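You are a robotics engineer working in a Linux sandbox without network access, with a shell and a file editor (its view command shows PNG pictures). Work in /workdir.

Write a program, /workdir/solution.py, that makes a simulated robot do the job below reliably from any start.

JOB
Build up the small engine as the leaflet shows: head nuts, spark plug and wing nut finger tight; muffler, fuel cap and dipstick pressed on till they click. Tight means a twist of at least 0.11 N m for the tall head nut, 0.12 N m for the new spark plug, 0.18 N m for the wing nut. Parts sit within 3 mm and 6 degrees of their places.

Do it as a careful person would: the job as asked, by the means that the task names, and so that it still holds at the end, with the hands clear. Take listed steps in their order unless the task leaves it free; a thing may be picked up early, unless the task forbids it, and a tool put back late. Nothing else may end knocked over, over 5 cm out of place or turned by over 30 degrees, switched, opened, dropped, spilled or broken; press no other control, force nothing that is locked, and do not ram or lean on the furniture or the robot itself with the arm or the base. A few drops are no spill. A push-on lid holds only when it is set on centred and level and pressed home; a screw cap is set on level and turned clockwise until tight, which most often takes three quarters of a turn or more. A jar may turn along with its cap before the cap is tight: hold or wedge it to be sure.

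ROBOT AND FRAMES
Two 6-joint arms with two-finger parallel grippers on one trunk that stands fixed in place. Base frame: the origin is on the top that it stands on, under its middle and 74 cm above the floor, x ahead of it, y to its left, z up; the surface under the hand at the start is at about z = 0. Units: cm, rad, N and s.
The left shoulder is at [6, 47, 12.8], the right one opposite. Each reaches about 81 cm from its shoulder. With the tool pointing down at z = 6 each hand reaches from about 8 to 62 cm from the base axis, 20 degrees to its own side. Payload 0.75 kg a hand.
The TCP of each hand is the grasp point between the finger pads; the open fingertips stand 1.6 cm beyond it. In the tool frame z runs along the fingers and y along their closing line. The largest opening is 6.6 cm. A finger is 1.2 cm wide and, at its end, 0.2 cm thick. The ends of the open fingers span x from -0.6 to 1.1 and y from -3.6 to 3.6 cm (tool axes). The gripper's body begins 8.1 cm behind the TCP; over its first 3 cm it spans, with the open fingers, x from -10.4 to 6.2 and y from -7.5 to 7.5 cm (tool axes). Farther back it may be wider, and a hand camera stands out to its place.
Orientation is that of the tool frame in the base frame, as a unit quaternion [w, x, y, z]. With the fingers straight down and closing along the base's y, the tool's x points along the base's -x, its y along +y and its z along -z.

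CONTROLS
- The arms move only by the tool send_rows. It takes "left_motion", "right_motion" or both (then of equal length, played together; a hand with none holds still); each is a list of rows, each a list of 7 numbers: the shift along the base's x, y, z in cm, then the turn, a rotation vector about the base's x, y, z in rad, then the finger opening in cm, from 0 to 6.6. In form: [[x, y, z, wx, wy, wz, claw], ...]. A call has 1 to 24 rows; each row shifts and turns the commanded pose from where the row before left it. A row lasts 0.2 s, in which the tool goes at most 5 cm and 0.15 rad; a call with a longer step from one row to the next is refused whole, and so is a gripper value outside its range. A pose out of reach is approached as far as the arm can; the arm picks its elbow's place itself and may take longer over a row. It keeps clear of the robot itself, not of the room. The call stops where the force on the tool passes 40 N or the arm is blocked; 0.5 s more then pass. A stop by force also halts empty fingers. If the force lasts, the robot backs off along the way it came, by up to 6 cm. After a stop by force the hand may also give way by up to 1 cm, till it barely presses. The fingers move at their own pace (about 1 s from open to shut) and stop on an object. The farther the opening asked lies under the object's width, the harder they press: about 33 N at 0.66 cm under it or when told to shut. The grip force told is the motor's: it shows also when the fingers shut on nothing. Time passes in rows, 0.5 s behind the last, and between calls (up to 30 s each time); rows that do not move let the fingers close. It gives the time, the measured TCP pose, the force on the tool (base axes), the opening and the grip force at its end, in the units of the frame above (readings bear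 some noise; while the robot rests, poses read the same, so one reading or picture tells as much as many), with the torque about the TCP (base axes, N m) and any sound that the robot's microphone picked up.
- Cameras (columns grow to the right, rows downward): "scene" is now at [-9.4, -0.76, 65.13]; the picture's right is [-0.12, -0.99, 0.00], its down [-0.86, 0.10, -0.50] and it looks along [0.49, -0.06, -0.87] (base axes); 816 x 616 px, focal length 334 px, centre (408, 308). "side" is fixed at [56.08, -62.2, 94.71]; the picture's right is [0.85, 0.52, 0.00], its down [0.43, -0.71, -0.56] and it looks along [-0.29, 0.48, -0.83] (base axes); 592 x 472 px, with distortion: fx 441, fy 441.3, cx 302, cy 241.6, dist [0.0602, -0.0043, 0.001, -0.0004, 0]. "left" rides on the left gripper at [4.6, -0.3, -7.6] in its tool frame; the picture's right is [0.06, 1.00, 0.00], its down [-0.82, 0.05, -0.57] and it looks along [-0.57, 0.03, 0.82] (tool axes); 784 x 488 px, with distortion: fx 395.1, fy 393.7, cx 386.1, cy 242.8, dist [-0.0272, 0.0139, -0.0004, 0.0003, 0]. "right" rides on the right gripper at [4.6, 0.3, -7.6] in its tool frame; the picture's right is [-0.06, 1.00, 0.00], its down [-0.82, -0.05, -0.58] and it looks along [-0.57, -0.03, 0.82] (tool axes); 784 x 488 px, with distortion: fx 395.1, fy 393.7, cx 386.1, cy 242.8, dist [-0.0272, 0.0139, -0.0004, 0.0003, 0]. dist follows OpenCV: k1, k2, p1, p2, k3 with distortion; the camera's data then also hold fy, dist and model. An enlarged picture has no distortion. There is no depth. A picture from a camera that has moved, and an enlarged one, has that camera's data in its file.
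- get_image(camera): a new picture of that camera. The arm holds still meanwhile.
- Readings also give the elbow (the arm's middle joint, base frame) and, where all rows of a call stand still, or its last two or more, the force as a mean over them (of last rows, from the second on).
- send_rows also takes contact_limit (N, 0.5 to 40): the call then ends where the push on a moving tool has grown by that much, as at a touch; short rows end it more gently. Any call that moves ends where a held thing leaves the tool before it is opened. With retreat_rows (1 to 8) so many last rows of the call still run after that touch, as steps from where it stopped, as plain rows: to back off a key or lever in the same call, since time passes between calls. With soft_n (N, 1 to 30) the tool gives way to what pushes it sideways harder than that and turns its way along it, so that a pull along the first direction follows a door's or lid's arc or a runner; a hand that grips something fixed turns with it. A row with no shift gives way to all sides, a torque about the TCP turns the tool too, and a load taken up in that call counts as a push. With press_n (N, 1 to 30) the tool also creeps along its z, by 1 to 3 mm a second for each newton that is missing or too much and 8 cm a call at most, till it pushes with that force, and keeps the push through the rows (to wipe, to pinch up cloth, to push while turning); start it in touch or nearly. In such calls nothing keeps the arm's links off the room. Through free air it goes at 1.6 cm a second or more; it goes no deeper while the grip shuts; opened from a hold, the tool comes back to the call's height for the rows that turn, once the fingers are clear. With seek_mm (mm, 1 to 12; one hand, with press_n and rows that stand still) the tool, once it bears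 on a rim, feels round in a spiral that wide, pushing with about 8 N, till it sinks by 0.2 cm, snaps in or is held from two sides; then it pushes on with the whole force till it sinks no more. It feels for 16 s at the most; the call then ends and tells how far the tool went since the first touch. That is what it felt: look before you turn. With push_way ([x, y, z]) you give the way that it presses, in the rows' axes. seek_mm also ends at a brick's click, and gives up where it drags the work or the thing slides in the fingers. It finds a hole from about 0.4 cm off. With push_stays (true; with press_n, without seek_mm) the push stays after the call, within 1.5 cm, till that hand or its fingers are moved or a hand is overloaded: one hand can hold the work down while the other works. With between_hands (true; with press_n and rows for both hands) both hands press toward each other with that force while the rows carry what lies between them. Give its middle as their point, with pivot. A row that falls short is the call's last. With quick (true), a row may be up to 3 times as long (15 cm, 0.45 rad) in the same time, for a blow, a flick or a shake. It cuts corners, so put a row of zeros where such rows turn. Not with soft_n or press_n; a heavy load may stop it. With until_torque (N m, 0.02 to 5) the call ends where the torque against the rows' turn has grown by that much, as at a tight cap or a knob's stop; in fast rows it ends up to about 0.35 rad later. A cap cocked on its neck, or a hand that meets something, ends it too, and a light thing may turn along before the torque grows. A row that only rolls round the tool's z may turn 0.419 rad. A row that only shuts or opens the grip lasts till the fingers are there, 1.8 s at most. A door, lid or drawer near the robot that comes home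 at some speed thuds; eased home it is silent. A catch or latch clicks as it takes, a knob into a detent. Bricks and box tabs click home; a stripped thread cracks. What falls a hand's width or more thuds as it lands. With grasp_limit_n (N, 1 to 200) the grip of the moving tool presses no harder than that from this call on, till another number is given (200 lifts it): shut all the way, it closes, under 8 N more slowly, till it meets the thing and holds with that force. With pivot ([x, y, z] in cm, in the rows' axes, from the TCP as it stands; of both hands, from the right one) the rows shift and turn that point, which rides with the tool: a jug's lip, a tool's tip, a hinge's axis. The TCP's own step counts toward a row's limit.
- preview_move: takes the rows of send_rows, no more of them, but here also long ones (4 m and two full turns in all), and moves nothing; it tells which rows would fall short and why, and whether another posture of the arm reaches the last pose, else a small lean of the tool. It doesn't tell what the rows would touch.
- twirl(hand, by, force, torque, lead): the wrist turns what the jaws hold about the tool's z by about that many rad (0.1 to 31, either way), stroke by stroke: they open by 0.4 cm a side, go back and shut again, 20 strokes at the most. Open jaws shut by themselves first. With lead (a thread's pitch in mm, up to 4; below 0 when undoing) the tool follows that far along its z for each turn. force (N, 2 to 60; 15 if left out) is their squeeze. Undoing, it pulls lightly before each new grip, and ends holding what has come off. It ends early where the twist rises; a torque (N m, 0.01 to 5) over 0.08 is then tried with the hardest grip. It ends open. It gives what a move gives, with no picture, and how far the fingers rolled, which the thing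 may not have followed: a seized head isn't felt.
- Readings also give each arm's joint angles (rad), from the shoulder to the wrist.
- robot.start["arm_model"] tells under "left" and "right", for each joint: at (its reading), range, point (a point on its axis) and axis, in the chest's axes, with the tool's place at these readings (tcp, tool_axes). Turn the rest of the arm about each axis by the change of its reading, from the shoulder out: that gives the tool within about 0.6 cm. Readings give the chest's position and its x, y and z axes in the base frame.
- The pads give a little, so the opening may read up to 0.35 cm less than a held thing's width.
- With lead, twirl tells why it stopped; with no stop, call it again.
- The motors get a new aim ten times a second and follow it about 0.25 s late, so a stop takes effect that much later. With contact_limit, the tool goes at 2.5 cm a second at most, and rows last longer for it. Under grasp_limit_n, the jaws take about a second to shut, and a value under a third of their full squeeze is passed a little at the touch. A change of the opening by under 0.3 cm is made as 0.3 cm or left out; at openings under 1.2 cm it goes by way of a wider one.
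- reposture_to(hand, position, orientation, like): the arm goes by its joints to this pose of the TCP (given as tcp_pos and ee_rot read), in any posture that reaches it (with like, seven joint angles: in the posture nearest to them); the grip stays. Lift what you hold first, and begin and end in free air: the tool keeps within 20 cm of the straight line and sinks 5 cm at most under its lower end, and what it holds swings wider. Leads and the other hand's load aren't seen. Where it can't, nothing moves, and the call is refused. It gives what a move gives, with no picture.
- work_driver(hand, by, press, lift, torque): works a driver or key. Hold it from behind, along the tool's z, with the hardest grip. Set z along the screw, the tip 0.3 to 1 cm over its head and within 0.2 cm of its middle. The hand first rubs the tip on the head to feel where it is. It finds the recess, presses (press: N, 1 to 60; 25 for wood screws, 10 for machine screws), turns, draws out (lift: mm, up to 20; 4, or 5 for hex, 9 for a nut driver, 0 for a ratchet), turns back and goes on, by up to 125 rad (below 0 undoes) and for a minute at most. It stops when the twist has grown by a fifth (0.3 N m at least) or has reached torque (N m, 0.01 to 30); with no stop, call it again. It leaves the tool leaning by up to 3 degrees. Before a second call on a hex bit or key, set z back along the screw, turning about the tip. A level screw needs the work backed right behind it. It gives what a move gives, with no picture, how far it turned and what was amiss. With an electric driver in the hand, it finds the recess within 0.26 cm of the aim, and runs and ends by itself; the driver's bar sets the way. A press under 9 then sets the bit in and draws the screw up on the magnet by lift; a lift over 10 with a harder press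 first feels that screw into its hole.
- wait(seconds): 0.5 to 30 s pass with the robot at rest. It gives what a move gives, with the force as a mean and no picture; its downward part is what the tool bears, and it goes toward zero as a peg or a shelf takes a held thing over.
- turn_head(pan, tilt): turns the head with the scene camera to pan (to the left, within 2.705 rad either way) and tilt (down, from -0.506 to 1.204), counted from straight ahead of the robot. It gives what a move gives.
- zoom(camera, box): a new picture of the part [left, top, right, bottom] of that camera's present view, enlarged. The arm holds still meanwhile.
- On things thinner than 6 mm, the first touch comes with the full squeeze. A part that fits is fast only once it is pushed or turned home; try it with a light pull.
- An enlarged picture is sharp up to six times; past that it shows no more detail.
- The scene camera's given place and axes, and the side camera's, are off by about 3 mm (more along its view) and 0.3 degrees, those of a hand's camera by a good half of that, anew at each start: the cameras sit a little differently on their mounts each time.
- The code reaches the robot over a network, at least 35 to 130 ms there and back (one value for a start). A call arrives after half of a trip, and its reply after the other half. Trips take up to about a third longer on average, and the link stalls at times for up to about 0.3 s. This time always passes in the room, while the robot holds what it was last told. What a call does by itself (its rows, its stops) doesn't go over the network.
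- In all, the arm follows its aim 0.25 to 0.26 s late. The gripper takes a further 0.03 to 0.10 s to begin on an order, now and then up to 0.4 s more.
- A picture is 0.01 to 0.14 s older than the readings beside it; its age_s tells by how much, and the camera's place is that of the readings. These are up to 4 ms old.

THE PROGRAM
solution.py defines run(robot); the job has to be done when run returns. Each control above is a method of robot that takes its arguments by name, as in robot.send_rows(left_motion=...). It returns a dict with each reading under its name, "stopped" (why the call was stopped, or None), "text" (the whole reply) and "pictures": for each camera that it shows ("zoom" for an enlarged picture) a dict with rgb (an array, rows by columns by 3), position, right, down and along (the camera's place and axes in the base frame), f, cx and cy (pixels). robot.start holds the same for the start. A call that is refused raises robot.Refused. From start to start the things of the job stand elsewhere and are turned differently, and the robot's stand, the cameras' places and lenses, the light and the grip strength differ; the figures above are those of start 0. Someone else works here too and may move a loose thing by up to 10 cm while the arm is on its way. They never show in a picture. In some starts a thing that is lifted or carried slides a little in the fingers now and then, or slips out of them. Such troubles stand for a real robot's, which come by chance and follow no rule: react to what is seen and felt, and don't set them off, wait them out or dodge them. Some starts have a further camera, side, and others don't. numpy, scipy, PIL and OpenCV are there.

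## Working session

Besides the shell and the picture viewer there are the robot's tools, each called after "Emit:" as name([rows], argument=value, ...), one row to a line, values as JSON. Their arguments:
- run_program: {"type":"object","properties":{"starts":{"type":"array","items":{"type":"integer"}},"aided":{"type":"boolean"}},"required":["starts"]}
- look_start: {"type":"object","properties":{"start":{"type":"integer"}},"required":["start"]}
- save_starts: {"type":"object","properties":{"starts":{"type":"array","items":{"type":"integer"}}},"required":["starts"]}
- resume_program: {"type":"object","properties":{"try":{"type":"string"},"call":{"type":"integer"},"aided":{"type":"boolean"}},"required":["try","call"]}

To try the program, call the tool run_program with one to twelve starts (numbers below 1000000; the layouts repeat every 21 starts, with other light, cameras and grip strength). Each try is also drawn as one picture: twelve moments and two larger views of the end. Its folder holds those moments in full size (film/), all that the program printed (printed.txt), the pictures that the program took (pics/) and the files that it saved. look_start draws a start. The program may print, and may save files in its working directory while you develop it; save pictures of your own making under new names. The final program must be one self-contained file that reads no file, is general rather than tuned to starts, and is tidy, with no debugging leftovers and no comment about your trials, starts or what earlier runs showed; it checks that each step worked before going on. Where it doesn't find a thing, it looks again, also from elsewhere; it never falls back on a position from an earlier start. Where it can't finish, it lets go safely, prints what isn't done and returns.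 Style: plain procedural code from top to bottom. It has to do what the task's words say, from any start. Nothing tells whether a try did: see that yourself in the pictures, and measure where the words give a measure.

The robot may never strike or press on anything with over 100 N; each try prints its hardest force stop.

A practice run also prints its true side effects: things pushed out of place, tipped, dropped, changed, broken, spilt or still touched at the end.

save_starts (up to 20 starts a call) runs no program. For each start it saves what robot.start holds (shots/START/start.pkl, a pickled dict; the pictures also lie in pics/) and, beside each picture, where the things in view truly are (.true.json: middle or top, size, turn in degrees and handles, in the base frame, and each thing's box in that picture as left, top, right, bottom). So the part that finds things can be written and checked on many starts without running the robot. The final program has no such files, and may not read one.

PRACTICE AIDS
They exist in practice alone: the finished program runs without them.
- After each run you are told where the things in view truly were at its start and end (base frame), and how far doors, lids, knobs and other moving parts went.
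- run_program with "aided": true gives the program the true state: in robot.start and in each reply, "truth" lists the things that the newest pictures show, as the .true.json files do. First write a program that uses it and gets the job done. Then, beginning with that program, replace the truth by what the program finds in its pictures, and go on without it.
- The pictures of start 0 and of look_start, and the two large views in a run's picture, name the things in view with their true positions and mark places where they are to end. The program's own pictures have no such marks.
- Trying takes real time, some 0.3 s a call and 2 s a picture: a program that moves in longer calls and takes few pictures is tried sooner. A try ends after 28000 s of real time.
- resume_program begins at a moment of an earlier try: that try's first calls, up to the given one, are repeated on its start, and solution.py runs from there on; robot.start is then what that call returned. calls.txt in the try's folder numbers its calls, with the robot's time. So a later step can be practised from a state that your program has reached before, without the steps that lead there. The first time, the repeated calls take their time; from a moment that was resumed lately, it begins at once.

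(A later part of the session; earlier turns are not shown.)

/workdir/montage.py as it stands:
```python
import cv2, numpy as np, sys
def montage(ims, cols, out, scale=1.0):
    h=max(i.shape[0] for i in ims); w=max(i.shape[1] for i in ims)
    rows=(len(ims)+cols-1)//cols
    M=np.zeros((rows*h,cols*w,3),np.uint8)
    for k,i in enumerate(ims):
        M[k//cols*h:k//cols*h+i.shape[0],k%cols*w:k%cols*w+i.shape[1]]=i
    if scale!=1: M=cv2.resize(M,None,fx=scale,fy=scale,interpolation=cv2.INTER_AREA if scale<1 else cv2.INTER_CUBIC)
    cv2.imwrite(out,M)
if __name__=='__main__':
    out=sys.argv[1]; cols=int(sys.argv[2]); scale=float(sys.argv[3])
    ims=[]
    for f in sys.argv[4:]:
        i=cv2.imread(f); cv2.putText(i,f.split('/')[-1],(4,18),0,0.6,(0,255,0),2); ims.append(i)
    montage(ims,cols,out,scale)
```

View /workdir/v/m1.png

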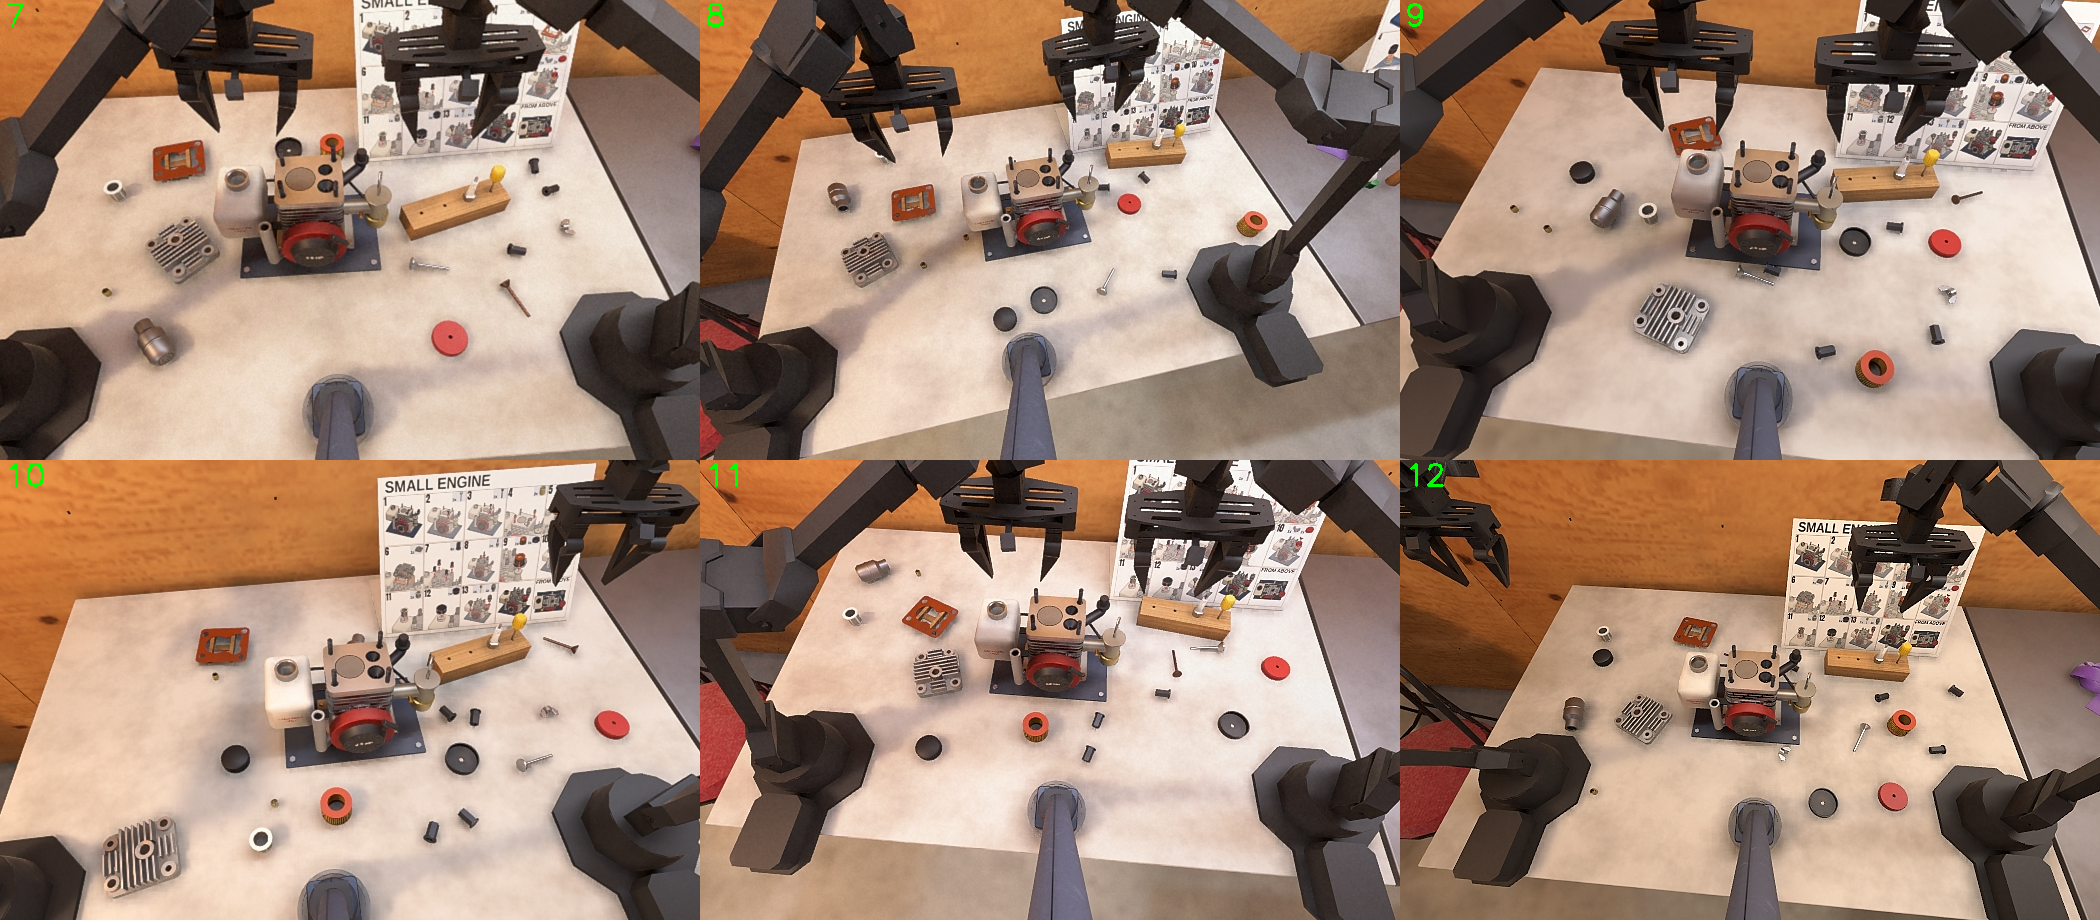

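View /workdir/v/m2.png

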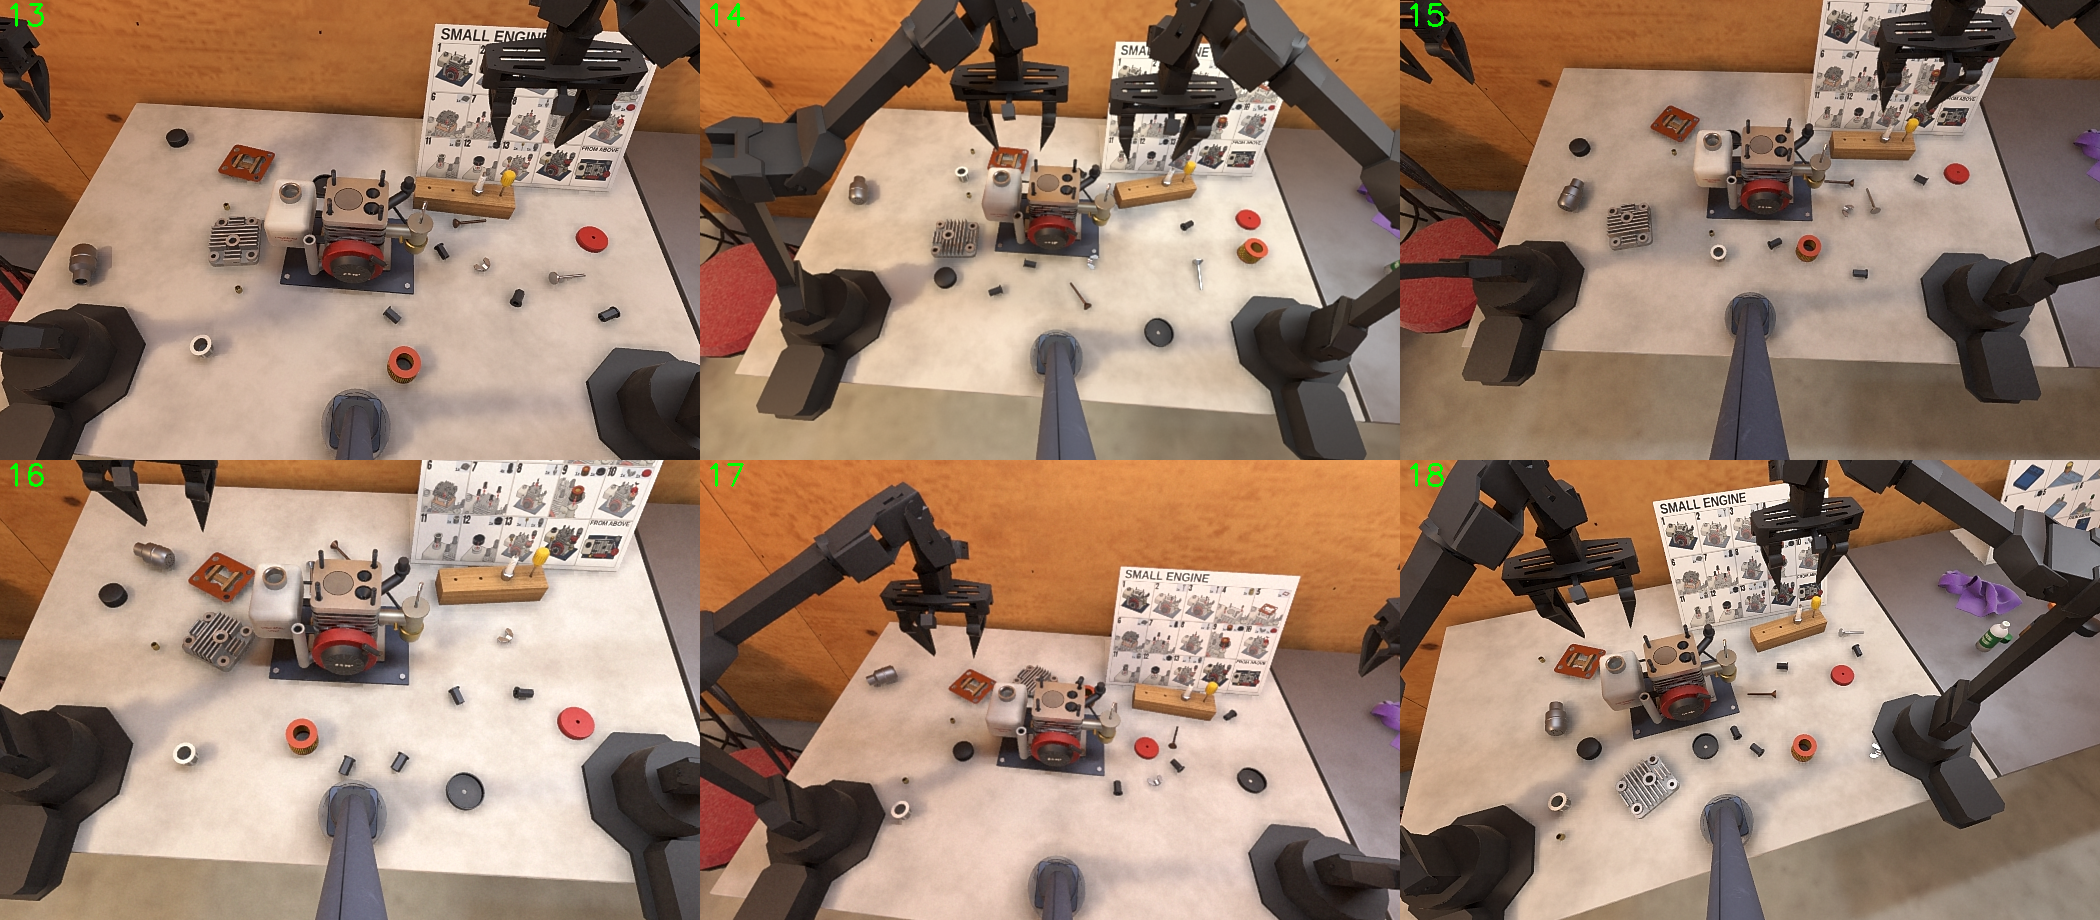

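```bash
cd /workdir; cat > lib.py <<'E'
import numpy as np, pickle, time
from scipy.spatial.transform import Rotation as Rot
SIDE={'left':-1.0,'right':1.0}
UP=np.hypot(30,5.955); UPA=np.arctan2(5.955,30); FORE=30.0; HAND=19.97
LO=np.array([-3.054,-1.815,0.035,-3.054,-1.832,-3.054]); HI=np.array([3.054,1.221,3.106,3.054,2.199,3.054])
def rx(a): c,s=np.cos(a),np.sin(a); return np.array([[1,0,0],[0,c,-s],[0,s,c]])
def ry(a): c,s=np.cos(a),np.sin(a); return np.array([[c,0,s],[0,1,0],[-s,0,c]])
def rz(a): c,s=np.cos(a),np.sin(a); return np.array([[c,-s,0],[s,c,0],[0,0,1]])
def T_(R=np.eye(3),p=(0,0,0)):
    T=np.eye(4); T[:3,:3]=R; T[:3,3]=p; return T
def inv(T): return T_(T[:3,:3].T,-T[:3,:3].T@T[:3,3])
def rv(R): return Rot.from_matrix(R).as_rotvec()
def ex(w): return Rot.from_rotvec(w).as_matrix()
def shoulder(h): return np.array([6,-47*SIDE[h],12.8])
def fk(h,q):
    s=SIDE[h]; A=rz(s*q[0]); p=shoulder(h)+A@ry(q[1]+UPA)@[0,0,UP]
    B=A@ry(q[1]+q[2]); p=p+B[:,2]*FORE
    R=B@rz(s*q[3])@ry(q[4])@rz(s*q[5])
    return T_(R,p+R[:,2]*HAND)
def ik(h,T):
    s=SIDE[h]; w=T[:3,3]-T[:3,2]*HAND-shoulder(h); d=np.linalg.norm(w)
    c=(d*d-UP*UP-FORE*FORE)/(2*UP*FORE)
    if abs(c)>=1: return None
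    b=np.arccos(c); yaw=np.arctan2(w[1],w[0])
    up=np.arctan2(np.hypot(w[0],w[1]),w[2])-np.arctan2(FORE*np.sin(b),UP+FORE*np.cos(b))
    q=np.array([s*yaw,up-UPA,b+UPA,0,0,0])
    M=(rz(yaw)@ry(up+b)).T@T[:3,:3]
    q[4]=np.arccos(np.clip(M[2,2],-1,1)); q[3]=s*np.arctan2(M[1,2],M[0,2]); q[5]=s*np.arctan2(M[2,1],-M[2,0])
    return q
def jac(h,q):
    T=fk(h,q); J=np.zeros((6,6))
    for j in range(6):
        d=np.zeros(6); d[j]=1e-6; U=fk(h,q+d)
        J[:3,j]=(U[:3,3]-T[:3,3])/1e-6; J[3:,j]=rv(U[:3,:3]@T[:3,:3].T)/1e-6
    return J
def tcp(r,h):
    q=r[h+'_ee_rot']; return T_(Rot.from_quat([q[1],q[2],q[3],q[0]]).as_matrix(),r[h+'_tcp_pos'])
def joints(r,h): return np.delete(np.array(r[h+'_joint angles']),2)
def down(yaw): return rz(yaw)@ry(np.pi)
def step(A,B): return list(B[:3,3]-A[:3,3])+list(rv(B[:3,:3]@A[:3,:3].T))
class Dev:
    def __init__(s,robot):
        s.robot=robot; s.r=robot.start; s.cmd={h:tcp(s.r,h) for h in SIDE}; s.grip={h:6.6 for h in SIDE}; s.log=[]; s.n=0
    def call(s,name,tag='',**k):
        t=time.time(); r=getattr(s.robot,name)(**k); s.n+=1
        if 'time_s' in r: s.r=r
        s.log.append(dict(n=s.n,name=name,tag=tag,k=k,cmd={h:s.cmd[h].copy() for h in SIDE},r={a:b for a,b in s.r.items() if a!='pictures'},pics={c:{a:b for a,b in p.items() if a!='rgb'} for c,p in r['pictures'].items()},dt=time.time()-t))
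        return r
    def rows(s,h,Ts,tag='',**k):
        for i in range(0,len(Ts),24):
            rows=[]
            for T in Ts[i:i+24]:
                rows.append([float(v) for v in step(s.cmd[h],T)]+[s.grip[h]]); s.cmd[h]=T
            r=s.call('send_rows',tag,**{h+'_motion':rows},**k)
            if r['stopped']: print('stopped',r['stopped']); break
        return r
    def line(s,h,B,v=3.5,w=0.13,tag='',still=0,**k):
        A=s.cmd[h]; d=np.array(step(A,B)); n=int(max(1,np.ceil(max(np.linalg.norm(d[:3])/v,np.linalg.norm(d[3:])/w))))
        return s.rows(h,[T_(ex(d[3:]*i/n)@A[:3,:3],A[:3,3]+d[:3]*i/n) for i in range(1,n+1)]+[B]*still,tag,**k)
    def jmove(s,h,B,tag='',still=0,**k):
        a=ik(h,s.cmd[h]); b=ik(h,B); n=1
        if b is None or (b<LO).any() or (b>HI).any(): print('unreachable',h,B[:3,3],b); return None
        while True:
            Ts=[fk(h,a+(b-a)*i/n) for i in range(n+1)]
            D=np.array([step(x,y) for x,y in zip(Ts,Ts[1:])])
            if np.linalg.norm(D[:,:3],axis=1).max()<4 and np.linalg.norm(D[:,3:],axis=1).max()<0.14: break
            n+=1
        return s.rows(h,Ts[1:]+[B]*still,tag,**k)
    def save(s): pickle.dump(s.log,open('log.pkl','wb'))
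E
cat > solution.py <<'E'
import sys; sys.path.insert(0,'/workdir')
from lib import *
def run(robot):
    D=Dev(robot); t0=time.time()
    D.jmove('left',T_(down(0),[25,35,25]))
    h='right'
    for P in ([30,-25,8],[30,-8,24]):
        D.jmove(h,T_(down(0.5),[30,-25,25]))
        D.jmove(h,T_(down(0.5),P),still=2)
        q0=ik(h,D.cmd[h])
        for j in range(6):
            a=0.012 if j<3 else 0.016
            for k in [1,2,3,2,1,0,-1,-2,-3,-2,-1,0]:
                q=q0.copy(); q[j]+=a*k
                D.rows(h,[fk(h,q)]*2,tag=f'j{j}')
        for s in (1,2,4): D.call('wait',seconds=s,tag='wait')
    D.save(); print(time.time()-t0)
E
```

```text
(no output)
```

Emit:
run_program(starts=[0])

```text
start 0: the program ran to its end; ended at 167 s after 155 calls; force stops 0; side effects: none; picture: runs/004_start0/film.png
truly, at the start (base frame, cm): intake valve middle [32.3, -14.5, 0.7], turned -75.0 degrees; exhaust valve middle [46.8, -5.1, 0.7], turned 37.0 degrees; dowel sleeve middle [34.8, 41.2, 0.7], turned -97.0 degrees; dowel sleeve middle [57.3, 13.1, 0.7], turned 85.0 degrees; copper head gasket middle [49.7, 26.7, 1.3], turned -80.0 degrees; cylinder head middle [18.5, 20.4, 1.5], turned -111.0 degrees; air cleaner pan middle [50.0, 5.9, 0.7], turned -89.0 degrees; pleated element middle [10.1, -0.3, 1.8], turned -158.0 degrees; air cleaner lid middle [20.8, -31.1, 0.6], turned -23.0 degrees; tank strainer middle [20.0, -0.8, 1.6], turned 99.0 degrees; tall head nut middle [7.6, -25.2, 0.9], turned -25.0 degrees; tall head nut middle [21.6, -46.8, 0.9], turned 80.0 degrees; tall head nut middle [27.5, -21.5, 0.9], turned -105.0 degrees; tall head nut middle [16.9, -19.5, 0.9], turned -143.0 degrees; new spark plug middle [44.0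, -32.8, 6.4], turned -96.0 degrees; wing nut middle [36.3, -42.3, 0.8], turned -38.0 degrees
truly, at the end (base frame, cm): intake valve middle [32.3, -14.5, 0.7], turned -75.0 degrees; exhaust valve middle [46.8, -5.1, 0.7], turned 37.0 degrees; dowel sleeve middle [34.8, 41.2, 0.7], turned -97.0 degrees; dowel sleeve middle [57.3, 13.1, 0.7], turned 85.0 degrees; copper head gasket middle [49.7, 26.7, 1.3], turned -80.0 degrees; cylinder head middle [18.5, 20.4, 1.5], turned -111.0 degrees; air cleaner pan middle [50.0, 5.9, 0.7], turned -89.0 degrees; pleated element middle [10.1, -0.3, 1.8], turned -158.0 degrees; air cleaner lid middle [20.8, -31.1, 0.6], turned -23.0 degrees; tank strainer middle [20.0, -0.8, 1.6], turned 99.0 degrees; tall head nut middle [7.6, -25.2, 0.9], turned -25.0 degrees; tall head nut middle [21.6, -46.8, 0.9], turned 80.0 degrees; tall head nut middle [27.5, -21.5, 0.9], turned -105.0 degrees; tall head nut middle [16.9, -19.5, 0.9], turned -143.0 degrees; new spark plug middle [44.0, -32.8, 6.4], turned -96.0 degrees; wing nut middle [36.3, -42.3, 0.8], turned -38.0 degrees
121.81813359260559
```

```bash
cd /workdir; cat > an1.py <<'E'
from lib import *
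np.set_printoptions(precision=1,suppress=True,linewidth=200)
L=pickle.load(open('runs/004_start0/log.pkl','rb'))
h='right'
for e in L[1:]:
    r=e['r']; qc=ik(h,e['cmd'][h]); qm=ik(h,tcp(r,h)); qj=joints(r,h)
    F=np.r_[r.get(h+'_mean force',r[h+'_ft_force']),np.array(r[h+'_wrist_torque'])*100]
    tau=jac(h,qm).T@F/100
    if e['tag'][:1]=='j':
        j=int(e['tag'][1])
        if e['tag']!=last: print(); print(e['tag'],end=' ')
        print(f"[{(qc-qm)[j]*1e3:.0f} {tau[j]:.2f}]",end='')
    else: print('\n',e['tag'],round(e['dt'],2),(qc-qm)*1e3,(qj-qm)*1e3,tau.round(2)*10,end='')
    last=e['tag']
E
python3 an1.py
```

```text
  1.17 [ 11.7  -7.7  16.7 -18.1 -17.5   1.3] [-0.3 -0.1  0.8 -1.1  1.2  0.4] [  2.2   0.6 -29.9   1.9 -19.7   1.1]
  1.47 [ 11.8  29.7  -5.8 -17.1 -13.9  21. ] [-0.2  0.  -1.3 -0.1  1.7  1.1] [  2.8 -11.9 -14.1   1.9  -2.4   0.4]
j0 [22 -0.45][19 -0.06][18 -0.34][7 0.15][5 0.31][10 0.01][6 0.27][8 0.26][7 0.18][19 -0.35][19 -0.53][16 0.04]
j1 [29 -1.21][29 -0.99][29 -0.89][18 0.20][11 0.45][8 0.57][8 0.93][8 0.98][5 1.42][16 0.05][27 -0.39][26 -0.32]
j2 [-6 -1.58][-10 -1.66][-10 -1.90][-20 1.68][-24 3.25][-22 2.84][-21 2.96][-18 2.59][-22 3.03][-9 -1.79][-6 -2.01][-5 -1.69]
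j3 [-18 -0.26][-15 -0.17][-15 0.03][-25 0.25][-21 -0.08][-22 0.10][-26 0.06][-21 -0.04][-25 0.16][-13 -0.20][-17 -0.03][-14 -0.26]
j4 [-13 0.64][-8 -0.53][-7 -0.14][-11 0.24][-13 0.05][-5 -0.18][-9 -0.28][-13 0.29][-9 -0.20][-9 -0.22][-6 -0.36][-6 -0.62]
j5 [35 -0.03][27 -0.08][27 -0.03][18 0.09][22 0.09][12 0.15][18 0.08][20 0.14][17 0.08][26 -0.13][34 -0.15][27 -0.06]
 wait 1.18 [ 13.8  21.3 -12.3 -19.4 -11.6  26.7] [-0.1  0.7 -0.8 -0.4  1.  -2.2] [ 0.4  0.4  7.  -0.3  3.5 -1. ]
 wait 1.51 [ 13.6  21.1 -12.  -19.4 -11.6  26. ] [-0.4  0.5 -0.5 -0.4  0.9 -1. ] [-0.8  0.1  7.2 -0.8  3.7 -0.8]
 wait 2.81 [ 13.5  20.9 -11.4 -19.4 -12.1  25.9] [-0.4  0.2 -0.8 -0.4  2.5 -1. ] [-0.8  0.2  7.6 -1.1  4.  -0.8]
  1.43 [ 15.   -6.9  -9.2 -19.1  -7.9  17.5] [ 1.   0.8 -0.1 -2.1  1.8  0.6] [-0.5 18.2 18.4 -0.9  0.5 -1.2]
  1.49 [  7.3  12.5 -22.8 -14.1   1.5   7.9] [ 0.2 -1.   1.3 -0.1 -0.7 -0.2] [ 0.4 13.1 38.5  0.3 26.1 -0.8]
j0 [13 0.00][9 -0.01][9 0.20][-2 0.19][-2 0.16][1 0.26][2 0.21][0 0.83][-1 0.26][11 -0.32][12 -0.42][10 -0.08]
j1 [18 0.77][20 -1.07][20 -0.70][6 1.52][-6 1.97][-7 0.41][-15 2.50][-8 0.31][-15 2.32][-1 1.10][9 0.18][13 -0.19]
j2 [-2 -1.81][-6 -2.19][-6 -2.12][-15 4.25][-17 4.14][-21 3.91][-22 3.68][-22 1.83][-19 3.97][-9 -1.20][-8 -2.26][-4 -2.10]
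j3 [-11 -0.09][-11 0.04][-14 0.00][-11 0.05][-19 -0.04][-16 -0.09][-10 0.02][-12 -0.08][-16 0.13][-12 0.03][-6 -0.12][-13 -0.09]
j4 [6 -0.65][7 -1.03][0 0.81][0 0.60][-3 1.34][-3 1.29][-7 2.84][-0 0.25][5 -0.94][9 -0.72][-1 1.75][14 -1.73]
j5 [10 -0.11][5 -0.10][7 -0.07][-3 0.09][-9 0.10][-5 0.13][-6 0.07][1 0.10][-3 0.11][9 -0.08][10 -0.14][10 -0.14]
 wait 1.03 [  5.8   6.9 -12.8 -10.    4.2   9.5] [-1.4  0.4 -0.7  2.   2.   0.4] [-0.2  2.9  8.2  0.1  5.1 -1.2]
 wait 1.69 [  5.6   6.6 -12.3 -10.    4.    9.4] [-1.5  0.1 -0.2  2.   1.8  0.3] [ 0.   2.1  7.1 -0.2  4.5 -1.2]
 wait 2.99 [  5.6   6.6 -12.3 -10.    4.    9.4] [-1.5  0.1 -0.2  2.   1.8  0.3] [ 0.5  1.5  5.5  0.6  3.6 -0.6]
```

```bash
cd /workdir; cat > cam.py <<'E'
import numpy as np, json, cv2
from lib import *
def loadcam(f):
    c=json.load(open(f+'.json')); c['rgb']=cv2.imread(f+'.png')[:,:,::-1].copy(); return c
def campose(c):
    R=np.array([c['right'],c['down'],c['along']]).T; u,_,v=np.linalg.svd(R); return T_(u@v,c['position'])
def Kd(c): return np.array([[c['f'],0,c['cx']],[0,c.get('fy',c['f']),c['cy']],[0,0,1.]]), np.array(c.get('dist',[0,0,0,0,0]),float)
def rays(c,uv,T=None):
    K,d=Kd(c); n=cv2.undistortPoints(np.array(uv,float).reshape(-1,1,2),K,d).reshape(-1,2)
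    T=campose(c) if T is None else T
    v=np.c_[n,np.ones(len(n))]@T[:3,:3].T
    return T[:3,3],v/np.linalg.norm(v,axis=1)[:,None]
def proj(c,P,T=None):
    K,d=Kd(c); T=campose(c) if T is None else T
    X=(np.array(P,float).reshape(-1,3)-T[:3,3])@T[:3,:3]; x=X[:,0]/X[:,2]; y=X[:,1]/X[:,2]; r=x*x+y*y; k=1+d[0]*r+d[1]*r*r
    return np.c_[K[0,0]*(x*k+2*d[2]*x*y+d[3]*(r+2*x*x))+K[0,2],K[1,1]*(y*k+d[2]*(r+2*y*y)+2*d[3]*x*y)+K[1,2]]
def tri(obs):
    A=np.zeros((3,3)); b=np.zeros(3); L=[]
    for o in obs:
        p,v=rays(o[0],[o[1]],o[2] if len(o)>2 else None); v=v[0]; M=np.eye(3)-np.outer(v,v); A+=M; b+=M@p; L.append((M,p))
    X=np.linalg.solve(A,b); return X,max(np.linalg.norm(M@(X-p)) for M,p in L)
E
python3 -c "
from cam import *
a=loadcam('runs/002_start0/pics/005_zoom'); b=loadcam('runs/002_start0/pics/007_zoom')
for n,p,q in [('bore',(387,215),(261,135)),('in',(481,236),(210,165)),('ex',(476,178),(255,187)),('NL',(313,226),(243,58)),('FL',(309,114),(328,94)),('NR',(514,220),(174,135)),('FR',(500,87),(279,182)),('neck',(156,217),(343,51)),('tube',(265,391),(206,67)),('carb',(670,260),(128,253)),('carbstud',(674,178),(132,199)),('spig',(605,106),(279,304)),('boltNR',(666,502),(69,344))]:
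    X,e=tri([(a,p),(b,q)]); print(n,X.round(2),round(e,2))
for h in ('left','right'):
    import pickle; st=pickle.load(open('shots/0/start.pkl','rb'))
    print((inv(tcp(st,h))@campose(st['pictures'][h])).round(4))
"
```

```text
bore [32.19  4.09 15.89] 0.35
in [30.59  0.17 15.89] 0.35
ex [33.84  0.14 15.83] 0.39
NL [29.23  6.67 19.08] 0.39
FL [35.21  6.74 19.08] 0.42
NR [28.61 -1.31 19.07] 0.4
FR [35.82 -1.3  19.09] 0.4
neck [33.41 13.92 15.61] 0.42
tube [25.44  9.74 13.4 ] 0.39
carb [29.26 -7.8  14.75] 0.39
carbstud [29.25 -7.78 20.02] 0.37
spig [38.86 -6.06 14.28] 0.39
boltNR [25.02 -7.47  0.87] 0.4
[[ 6.0400e-02 -8.1630e-01 -5.7440e-01  4.5838e+00]
 [ 9.9820e-01  4.9400e-02  3.4800e-02 -3.2810e-01]
 [-1.0000e-04 -5.7550e-01  8.1780e-01 -7.6614e+00]
 [ 0.0000e+00  0.0000e+00  0.0000e+00  1.0000e+00]]
[[-6.2600e-02 -8.1520e-01 -5.7570e-01  4.7185e+00]
 [ 9.9800e-01 -5.2400e-02 -3.4400e-02  2.4590e-01]
 [-2.1000e-03 -5.7680e-01  8.1690e-01 -7.5500e+00]
 [ 0.0000e+00  0.0000e+00  0.0000e+00  1.0000e+00]]
```

```bash
cd /workdir; cat >> lib.py <<'E'
CAM={'left':T_(np.array([[.0604,-.8163,-.5744],[.9982,.0494,.0348],[0,-.5755,.8178]]),[4.6,-.3,-7.6]),'right':T_(np.array([[-.0626,-.8152,-.5757],[.998,-.0524,-.0344],[-.0021,-.5768,.8169]]),[4.6,.3,-7.6])}
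def lookat(h,P,yaw,lean,d,ang=20):
    """tool pose whose camera sees P at distance d, ang degrees off the tool axis; lean>0 points the fingers away from the camera side"""
    R=rz(yaw)@ry(-lean)@ry(np.pi); v=R@[-np.sin(np.radians(ang)),0,np.cos(np.radians(ang))]
    return T_(R,np.array(P)-v*d-R@CAM[h][:3,3])
def ok(h,T):
    q=ik(h,T); return q is not None and (q>LO+.02).all() and (q<HI-.02).all() and q[2]>0.35
def zoombox(pic,P,z):
    from cam import proj
    u,v=proj(pic,P)[0]; H,W=pic['rgb'].shape[:2]; w=W/z/2; hh=H/z/2
    u=np.clip(u,w,W-w); v=np.clip(v,hh,H-hh)
    return [int(u-w),int(v-hh),int(u+w),int(v+hh)]
E
cat > solution.py <<'E'
import sys; sys.path.insert(0,'/workdir')
from lib import *
def run(robot):
    D=Dev(robot); t0=time.time(); r=np.radians
    park={'left':T_(down(0),[22,45,25]),'right':T_(down(0),[22,-45,25])}
    for h in SIDE: D.jmove(h,park[h])
    sc=robot.start['pictures']
    for P in ([32,3,16],[30,12,13],[33,-7,15],[26,-3,2],[26,10,2]):
        D.call('zoom',camera='scene',box=zoombox(sc['scene'],P,6),tag='sc')
    for P in ([32,3,16],[32,-4,8],[34,9,8]):
        D.call('zoom',camera='side',box=zoombox(sc['side'],P,6),tag='sd')
    for h in SIDE:
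        s=SIDE[h]
        for P,yaw,lean,d in [([32,3,16],90,0,22),([32,3,16],45,10,22),([32,3,16],0,20,24),([32,3,16],60,35,22),([32,3,16],130,20,22),([32,3,16],90,15,17),([32,3,12],75,50,30),
                             ([33,-7,15] if s>0 else [30,12,14],60,10,21),([33,-7,15] if s>0 else [30,12,14],120,25,22),([33,-7,15] if s>0 else [30,12,14],10,30,22),([33,-7,15] if s>0 else [30,12,14],70,55,22)]:
            T=lookat(h,P,r(yaw)*s,r(lean),d)
            if not ok(h,T): print('skip',h,P,yaw,lean); continue
            print(h,T[:3,3].round(1),D.n)
            U=T.copy(); U[:3,3]-=T[:3,2]*3
            if ok(h,U): D.jmove(h,U)
            D.jmove(h,T,still=2)
            p=D.call('get_image',camera=h,tag='view')['pictures'][h]
            D.call('zoom',camera=h,box=zoombox(p,P,2),tag='viewz')
        D.jmove(h,park[h])
    D.save(); print(time.time()-t0)
E
python3 -c "
from lib import *
r=np.radians
for h in SIDE:
        s=SIDE[h]
        for P,yaw,lean,d in [([32,3,16],90,0,22),([32,3,16],45,10,22),([32,3,16],0,20,24),([32,3,16],60,35,22),([32,3,16],130,20,22),([32,3,16],90,15,17),([32,3,12],75,50,30),
                             ([33,-7,15] if s>0 else [30,12,14],60,10,21),([33,-7,15] if s>0 else [30,12,14],120,25,22),([33,-7,15] if s>0 else [30,12,14],10,30,22),([33,-7,15] if s>0 else [30,12,14],70,55,22)]:
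            T=lookat(h,P,r(yaw)*s,r(lean),d); print(h,T[:3,3].round(1),ok(h,T),ik(h,T) if ik(h,T) is None else ik(h,T).round(2))
"
```

```text
left [32.3  5.9 29.1] False None
left [28.6  6.9 28.4] True [ 1.08  0.27  1.03 -0.05  1.67  0.29]
left [23.5  3.3 28.8] True [ 1.33  0.37  0.9  -0.35  1.77  1.24]
left [27.3 11.7 25. ] True [ 1.02 -0.2   1.84  0.02  0.89 -0.04]
left [36.9  8.3 27.3] True [ 0.76  0.54  0.67  0.37  1.89 -1.39]
left [32.3  6.3 23.8] True [ 0.93  0.29  1.17  0.16  1.47 -0.64]
left [27.3 21.8 20.9] True [ 0.54 -0.48  2.34  0.86  0.78 -1.24]
left [27.9 16.2 25.5] True [ 0.94 -0.05  1.55  0.02  1.47 -0.1 ]
left [34.3 18.9 24.6] True [ 0.57  0.09  1.46  0.44  1.57 -1.52]
left [21.1 13.9 23.9] True [ 1.4  -0.13  1.78 -0.51  1.34  1.31]
left [26.  23.7 19.1] True [ 0.5  -0.59  2.52  1.04  0.68 -1.39]
right [32.3  0.1 29.1] False None
right [28.6 -0.9 28.4] True [ 1.14  0.57  0.55 -0.06  1.86  0.33]
right [23.5  2.7 28.8] False None
right [27.3 -5.7 25. ] True [ 1.11 -0.03  1.65 -0.05  0.91  0.08]
right [36.9 -2.3 27.3] False None
right [32.3 -0.3 23.8] True [ 1.01  0.52  0.82  0.14  1.59 -0.55]
right [ 27.3 -15.8  20.9] True [ 0.76 -0.35  2.24  0.78  0.61 -1.05]
right [ 30.9 -11.2  26.5] True [ 0.96  0.16  1.26  0.02  1.55 -0.09]
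right [ 37.3 -13.9  25.6] True [ 0.63  0.29  1.16  0.44  1.64 -1.42]
right [24.1 -8.9 24.9] True [ 1.35  0.05  1.54 -0.49  1.37  1.23]
right [ 29.  -18.7  20.1] True [ 0.64 -0.4   2.35  1.02  0.56 -1.31]
```

Emit:
run_program(starts=[0], aided=true)

```text
start 0: the program ran to its end; ended at 84 s after 82 calls; force stops 0; side effects: none; picture: runs/005_start0/film.png
truly, at the start (base frame, cm): intake valve middle [32.3, -14.5, 0.7], turned -75.0 degrees; exhaust valve middle [46.8, -5.1, 0.7], turned 37.0 degrees; dowel sleeve middle [34.8, 41.2, 0.7], turned -97.0 degrees; dowel sleeve middle [57.3, 13.1, 0.7], turned 85.0 degrees; copper head gasket middle [49.7, 26.7, 1.3], turned -80.0 degrees; cylinder head middle [18.5, 20.4, 1.5], turned -111.0 degrees; air cleaner pan middle [50.0, 5.9, 0.7], turned -89.0 degrees; pleated element middle [10.1, -0.3, 1.8], turned -158.0 degrees; air cleaner lid middle [20.8, -31.1, 0.6], turned -23.0 degrees; tank strainer middle [20.0, -0.8, 1.6], turned 99.0 degrees; tall head nut middle [7.6, -25.2, 0.9], turned -25.0 degrees; tall head nut middle [21.6, -46.8, 0.9], turned 80.0 degrees; tall head nut middle [27.5, -21.5, 0.9], turned -105.0 degrees; tall head nut middle [16.9, -19.5, 0.9], turned -143.0 degrees; new spark plug middle [44.0, -32.8, 6.4], turned -96.0 degrees; wing nut middle [36.3, -42.3, 0.8], turned -38.0 degrees
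truly, at the end (base frame, cm): intake valve middle [32.3, -14.5, 0.7], turned -75.0 degrees; exhaust valve middle [46.8, -5.1, 0.7], turned 37.0 degrees; dowel sleeve middle [34.8, 41.2, 0.7], turned -97.0 degrees; dowel sleeve middle [57.3, 13.1, 0.7], turned 85.0 degrees; copper head gasket middle [49.7, 26.7, 1.3], turned -80.0 degrees; cylinder head middle [18.5, 20.4, 1.5], turned -111.0 degrees; air cleaner pan middle [50.0, 5.9, 0.7], turned -89.0 degrees; pleated element middle [10.1, -0.3, 1.8], turned -158.0 degrees; air cleaner lid middle [20.8, -31.1, 0.6], turned -23.0 degrees; tank strainer middle [20.0, -0.8, 1.6], turned 99.0 degrees; tall head nut middle [7.6, -25.2, 0.9], turned -25.0 degrees; tall head nut middle [21.6, -46.8, 0.9], turned 80.0 degrees; tall head nut middle [27.5, -21.5, 0.9], turned -105.0 degrees; tall head nut middle [16.9, -19.5, 0.9], turned -143.0 degrees; new spark plug middle [44.0, -32.8, 6.4], turned -96.0 degrees; wing nut middle [36.3, -42.3, 0.8], turned -38.0 degrees
skip left [32, 3, 16] 90 0
left [28.6  6.9 28.4] 10
left [23.5  3.3 28.8] 14
left [27.3 11.7 25. ] 18
left [36.9  8.3 27.3] 22
left [32.3  6.3 23.8] 25
left [27.3 21.8 20.9] 29
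left [27.9 16.2 25.5] 33
left [34.3 18.9 24.6] 37
left [21.1 13.9 23.9] 41
left [26.  23.7 19.1] 45
skip right [32, 3, 16] 90 0
right [28.6 -0.9 28.4] 50
skip right [32, 3, 16] 0 20
right [27.3 -5.7 25. ] 53
skip right [32, 3, 16] 130 20
right [32.3 -0.3 23.8] 57
right [ 27.3 -15.8  20.9] 61
right [ 30.9 -11.2  26.5] 65
right [ 37.3 -13.9  25.6] 69
right [24.1 -8.9 24.9] 73
right [ 29.  -18.7  20.1] 77
87.00526905059814
```

```bash
cd /workdir; python3 -c "
from cam import *
from montage import montage
L=pickle.load(open('runs/005_start0/log.pkl','rb'))
pts=np.array([[32.19,4.09,15.89],[30.59,.17,15.89],[33.84,.14,15.83],[29.23,6.67,19.08],[35.21,6.74,19.08],[28.61,-1.31,19.07],[35.82,-1.3,19.09],[33.41,13.92,15.61],[25.44,9.74,13.4],[29.25,-7.78,20.02],[38.86,-6.06,14.28]])
ims=[]
for e in L:
    if e['tag']=='view':
        h=list(e['pics'])[0]; c=loadcam(f'runs/005_start0/pics/{e[\"n\"]:03d}_{h}'); i=c['rgb'][:,:,::-1].copy()
        for u in proj(c,pts): cv2.circle(i,(int(u[0]),int(u[1])),3,(0,255,0),-1)
        cv2.putText(i,str(e['n'])+h,(5,25),0,1,(0,255,0),2); ims.append(i)
montage(ims,4,'v/a.png',0.62)
"
```

```text
Traceback (most recent call last):
  File "<string>", line 9, in <module>
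    h=list(e['pics'])[0]; c=loadcam(f'runs/005_start0/pics/{e["n"]:03d}_{h}'); i=c['rgb'][:,:,::-1].copy()
                            ~~~~~~~^^^^^^^^^^^^^^^^^^^^^^^^^^^^^^^^^^^^^^^^^^
  File "/workdir/cam.py", line 4, in loadcam
    c=json.load(open(f+'.json')); c['rgb']=cv2.imread(f+'.png')[:,:,::-1].copy(); return c
                ~~~~^^^^^^^^^^^
FileNotFoundError: [Errno 2] No such file or directory: 'runs/005_start0/pics/013_left.json'
```

View /workdir/v/a.png

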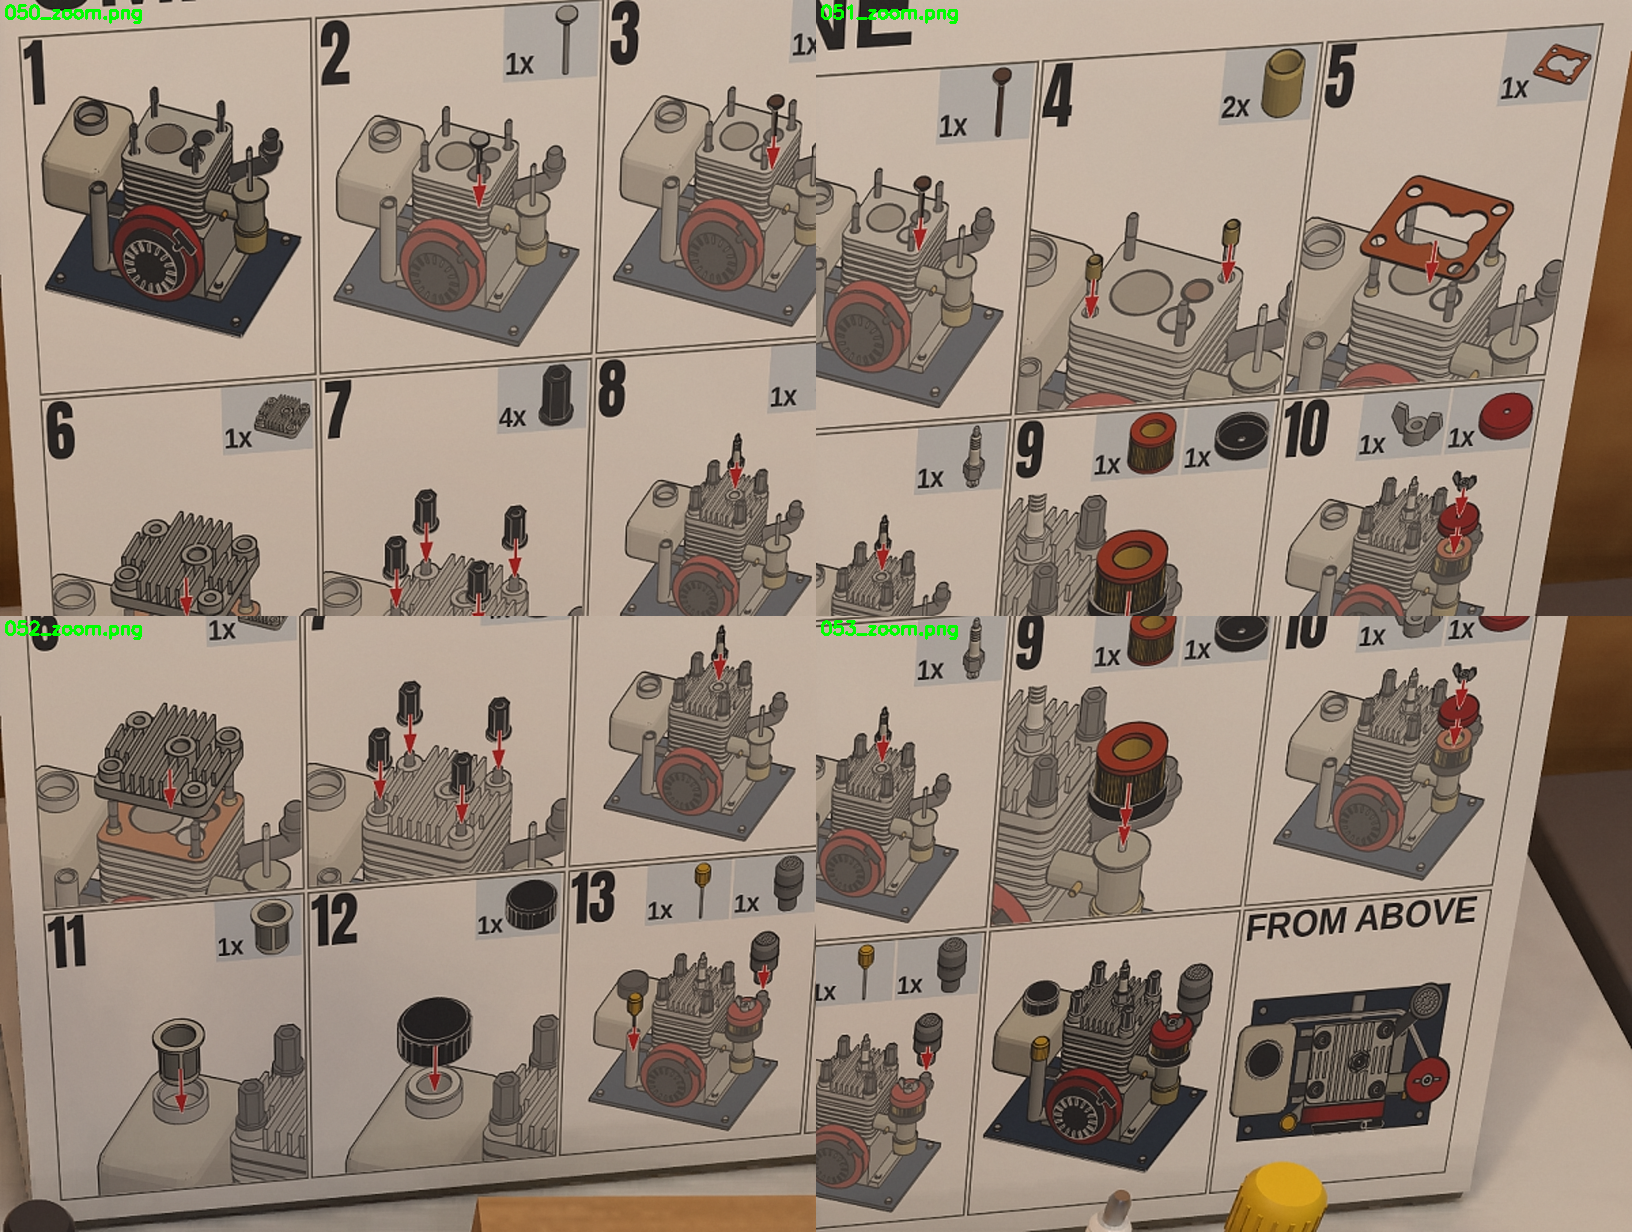

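```bash
cd /workdir; ls runs/005_start0/pics | grep png | tr '\n' ' '; head -20 runs/005_start0/calls.txt | tr '\n' ';'; du -sh runs/005_start0
```

```text
000_left.png 000_right.png 000_scene.png 000_side.png 004_zoom.png 005_zoom.png 006_zoom.png 007_zoom.png 008_zoom.png 009_zoom.png 010_zoom.png 011_zoom.png 015_left.png 016_zoom.png 019_left.png 020_zoom.png 024_left.png 025_zoom.png 027_left.png 028_zoom.png 032_left.png 033_zoom.png 036_left.png 037_zoom.png 041_left.png 042_zoom.png 045_left.png 046_zoom.png 050_left.png 052_zoom.png 055_left.png 056_zoom.png 060_right.png 061_zoom.png 065_right.png 066_zoom.png 069_right.png 070_zoom.png 074_right.png 075_zoom.png 078_right.png 079_zoom.png 083_right.png 084_zoom.png 088_right.png 089_zoom.png 093_right.png 094_zoom.png 1 3.0 s send_rows;2 6.0 s send_rows;3 6.1 s zoom;4 6.1 s zoom;5 6.2 s zoom;6 6.3 s zoom;7 6.4 s zoom;8 6.5 s zoom;9 6.5 s zoom;10 6.6 s zoom;11 9.8 s send_rows;12 11.0 s send_rows;13 11.0 s get_image;14 11.1 s zoom;15 13.1 s send_rows;16 14.3 s send_rows;17 14.3 s get_image;18 14.4 s zoom;19 16.8 s send_rows;20 18.0 s send_rows;27M	runs/005_start0
```

```bash
cd /workdir; cat >> cam.py <<'E'
import glob
def loadrun(d):
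    L=pickle.load(open(d+'/log.pkl','rb')); F=[f[:-4] for f in sorted(glob.glob(d+'/pics/*.png')) if not f.split('/')[-1].startswith('000_')]
    P=[e for e in L if e['pics']]; assert len(P)==len(F),(len(P),len(F))
    for e,f in zip(P,F): e['f']=f; e['cam']=e['k']['camera']
    return L,P
E
python3 -c "
from cam import *
from montage import montage
L,P=loadrun('runs/005_start0')
pts=np.array([[32.19,4.09,15.89],[30.59,.17,15.89],[33.84,.14,15.83],[29.23,6.67,19.08],[35.21,6.74,19.08],[28.61,-1.31,19.07],[35.82,-1.3,19.09],[33.41,13.92,15.61],[25.44,9.74,13.4],[29.25,-7.78,20.02],[38.86,-6.06,14.28]])
ims=[]
for e in P:
    if e['tag']=='view':
        c=loadcam(e['f']); i=c['rgb'][:,:,::-1].copy()
        for u in proj(c,pts): cv2.circle(i,(int(u[0]),int(u[1])),3,(0,255,0),-1)
        cv2.putText(i,e['f'].split('/')[-1],(5,25),0,1,(0,255,0),2); ims.append(i)
montage(ims,4,'v/b.png',0.62)
"
```

```text
(no output)
```

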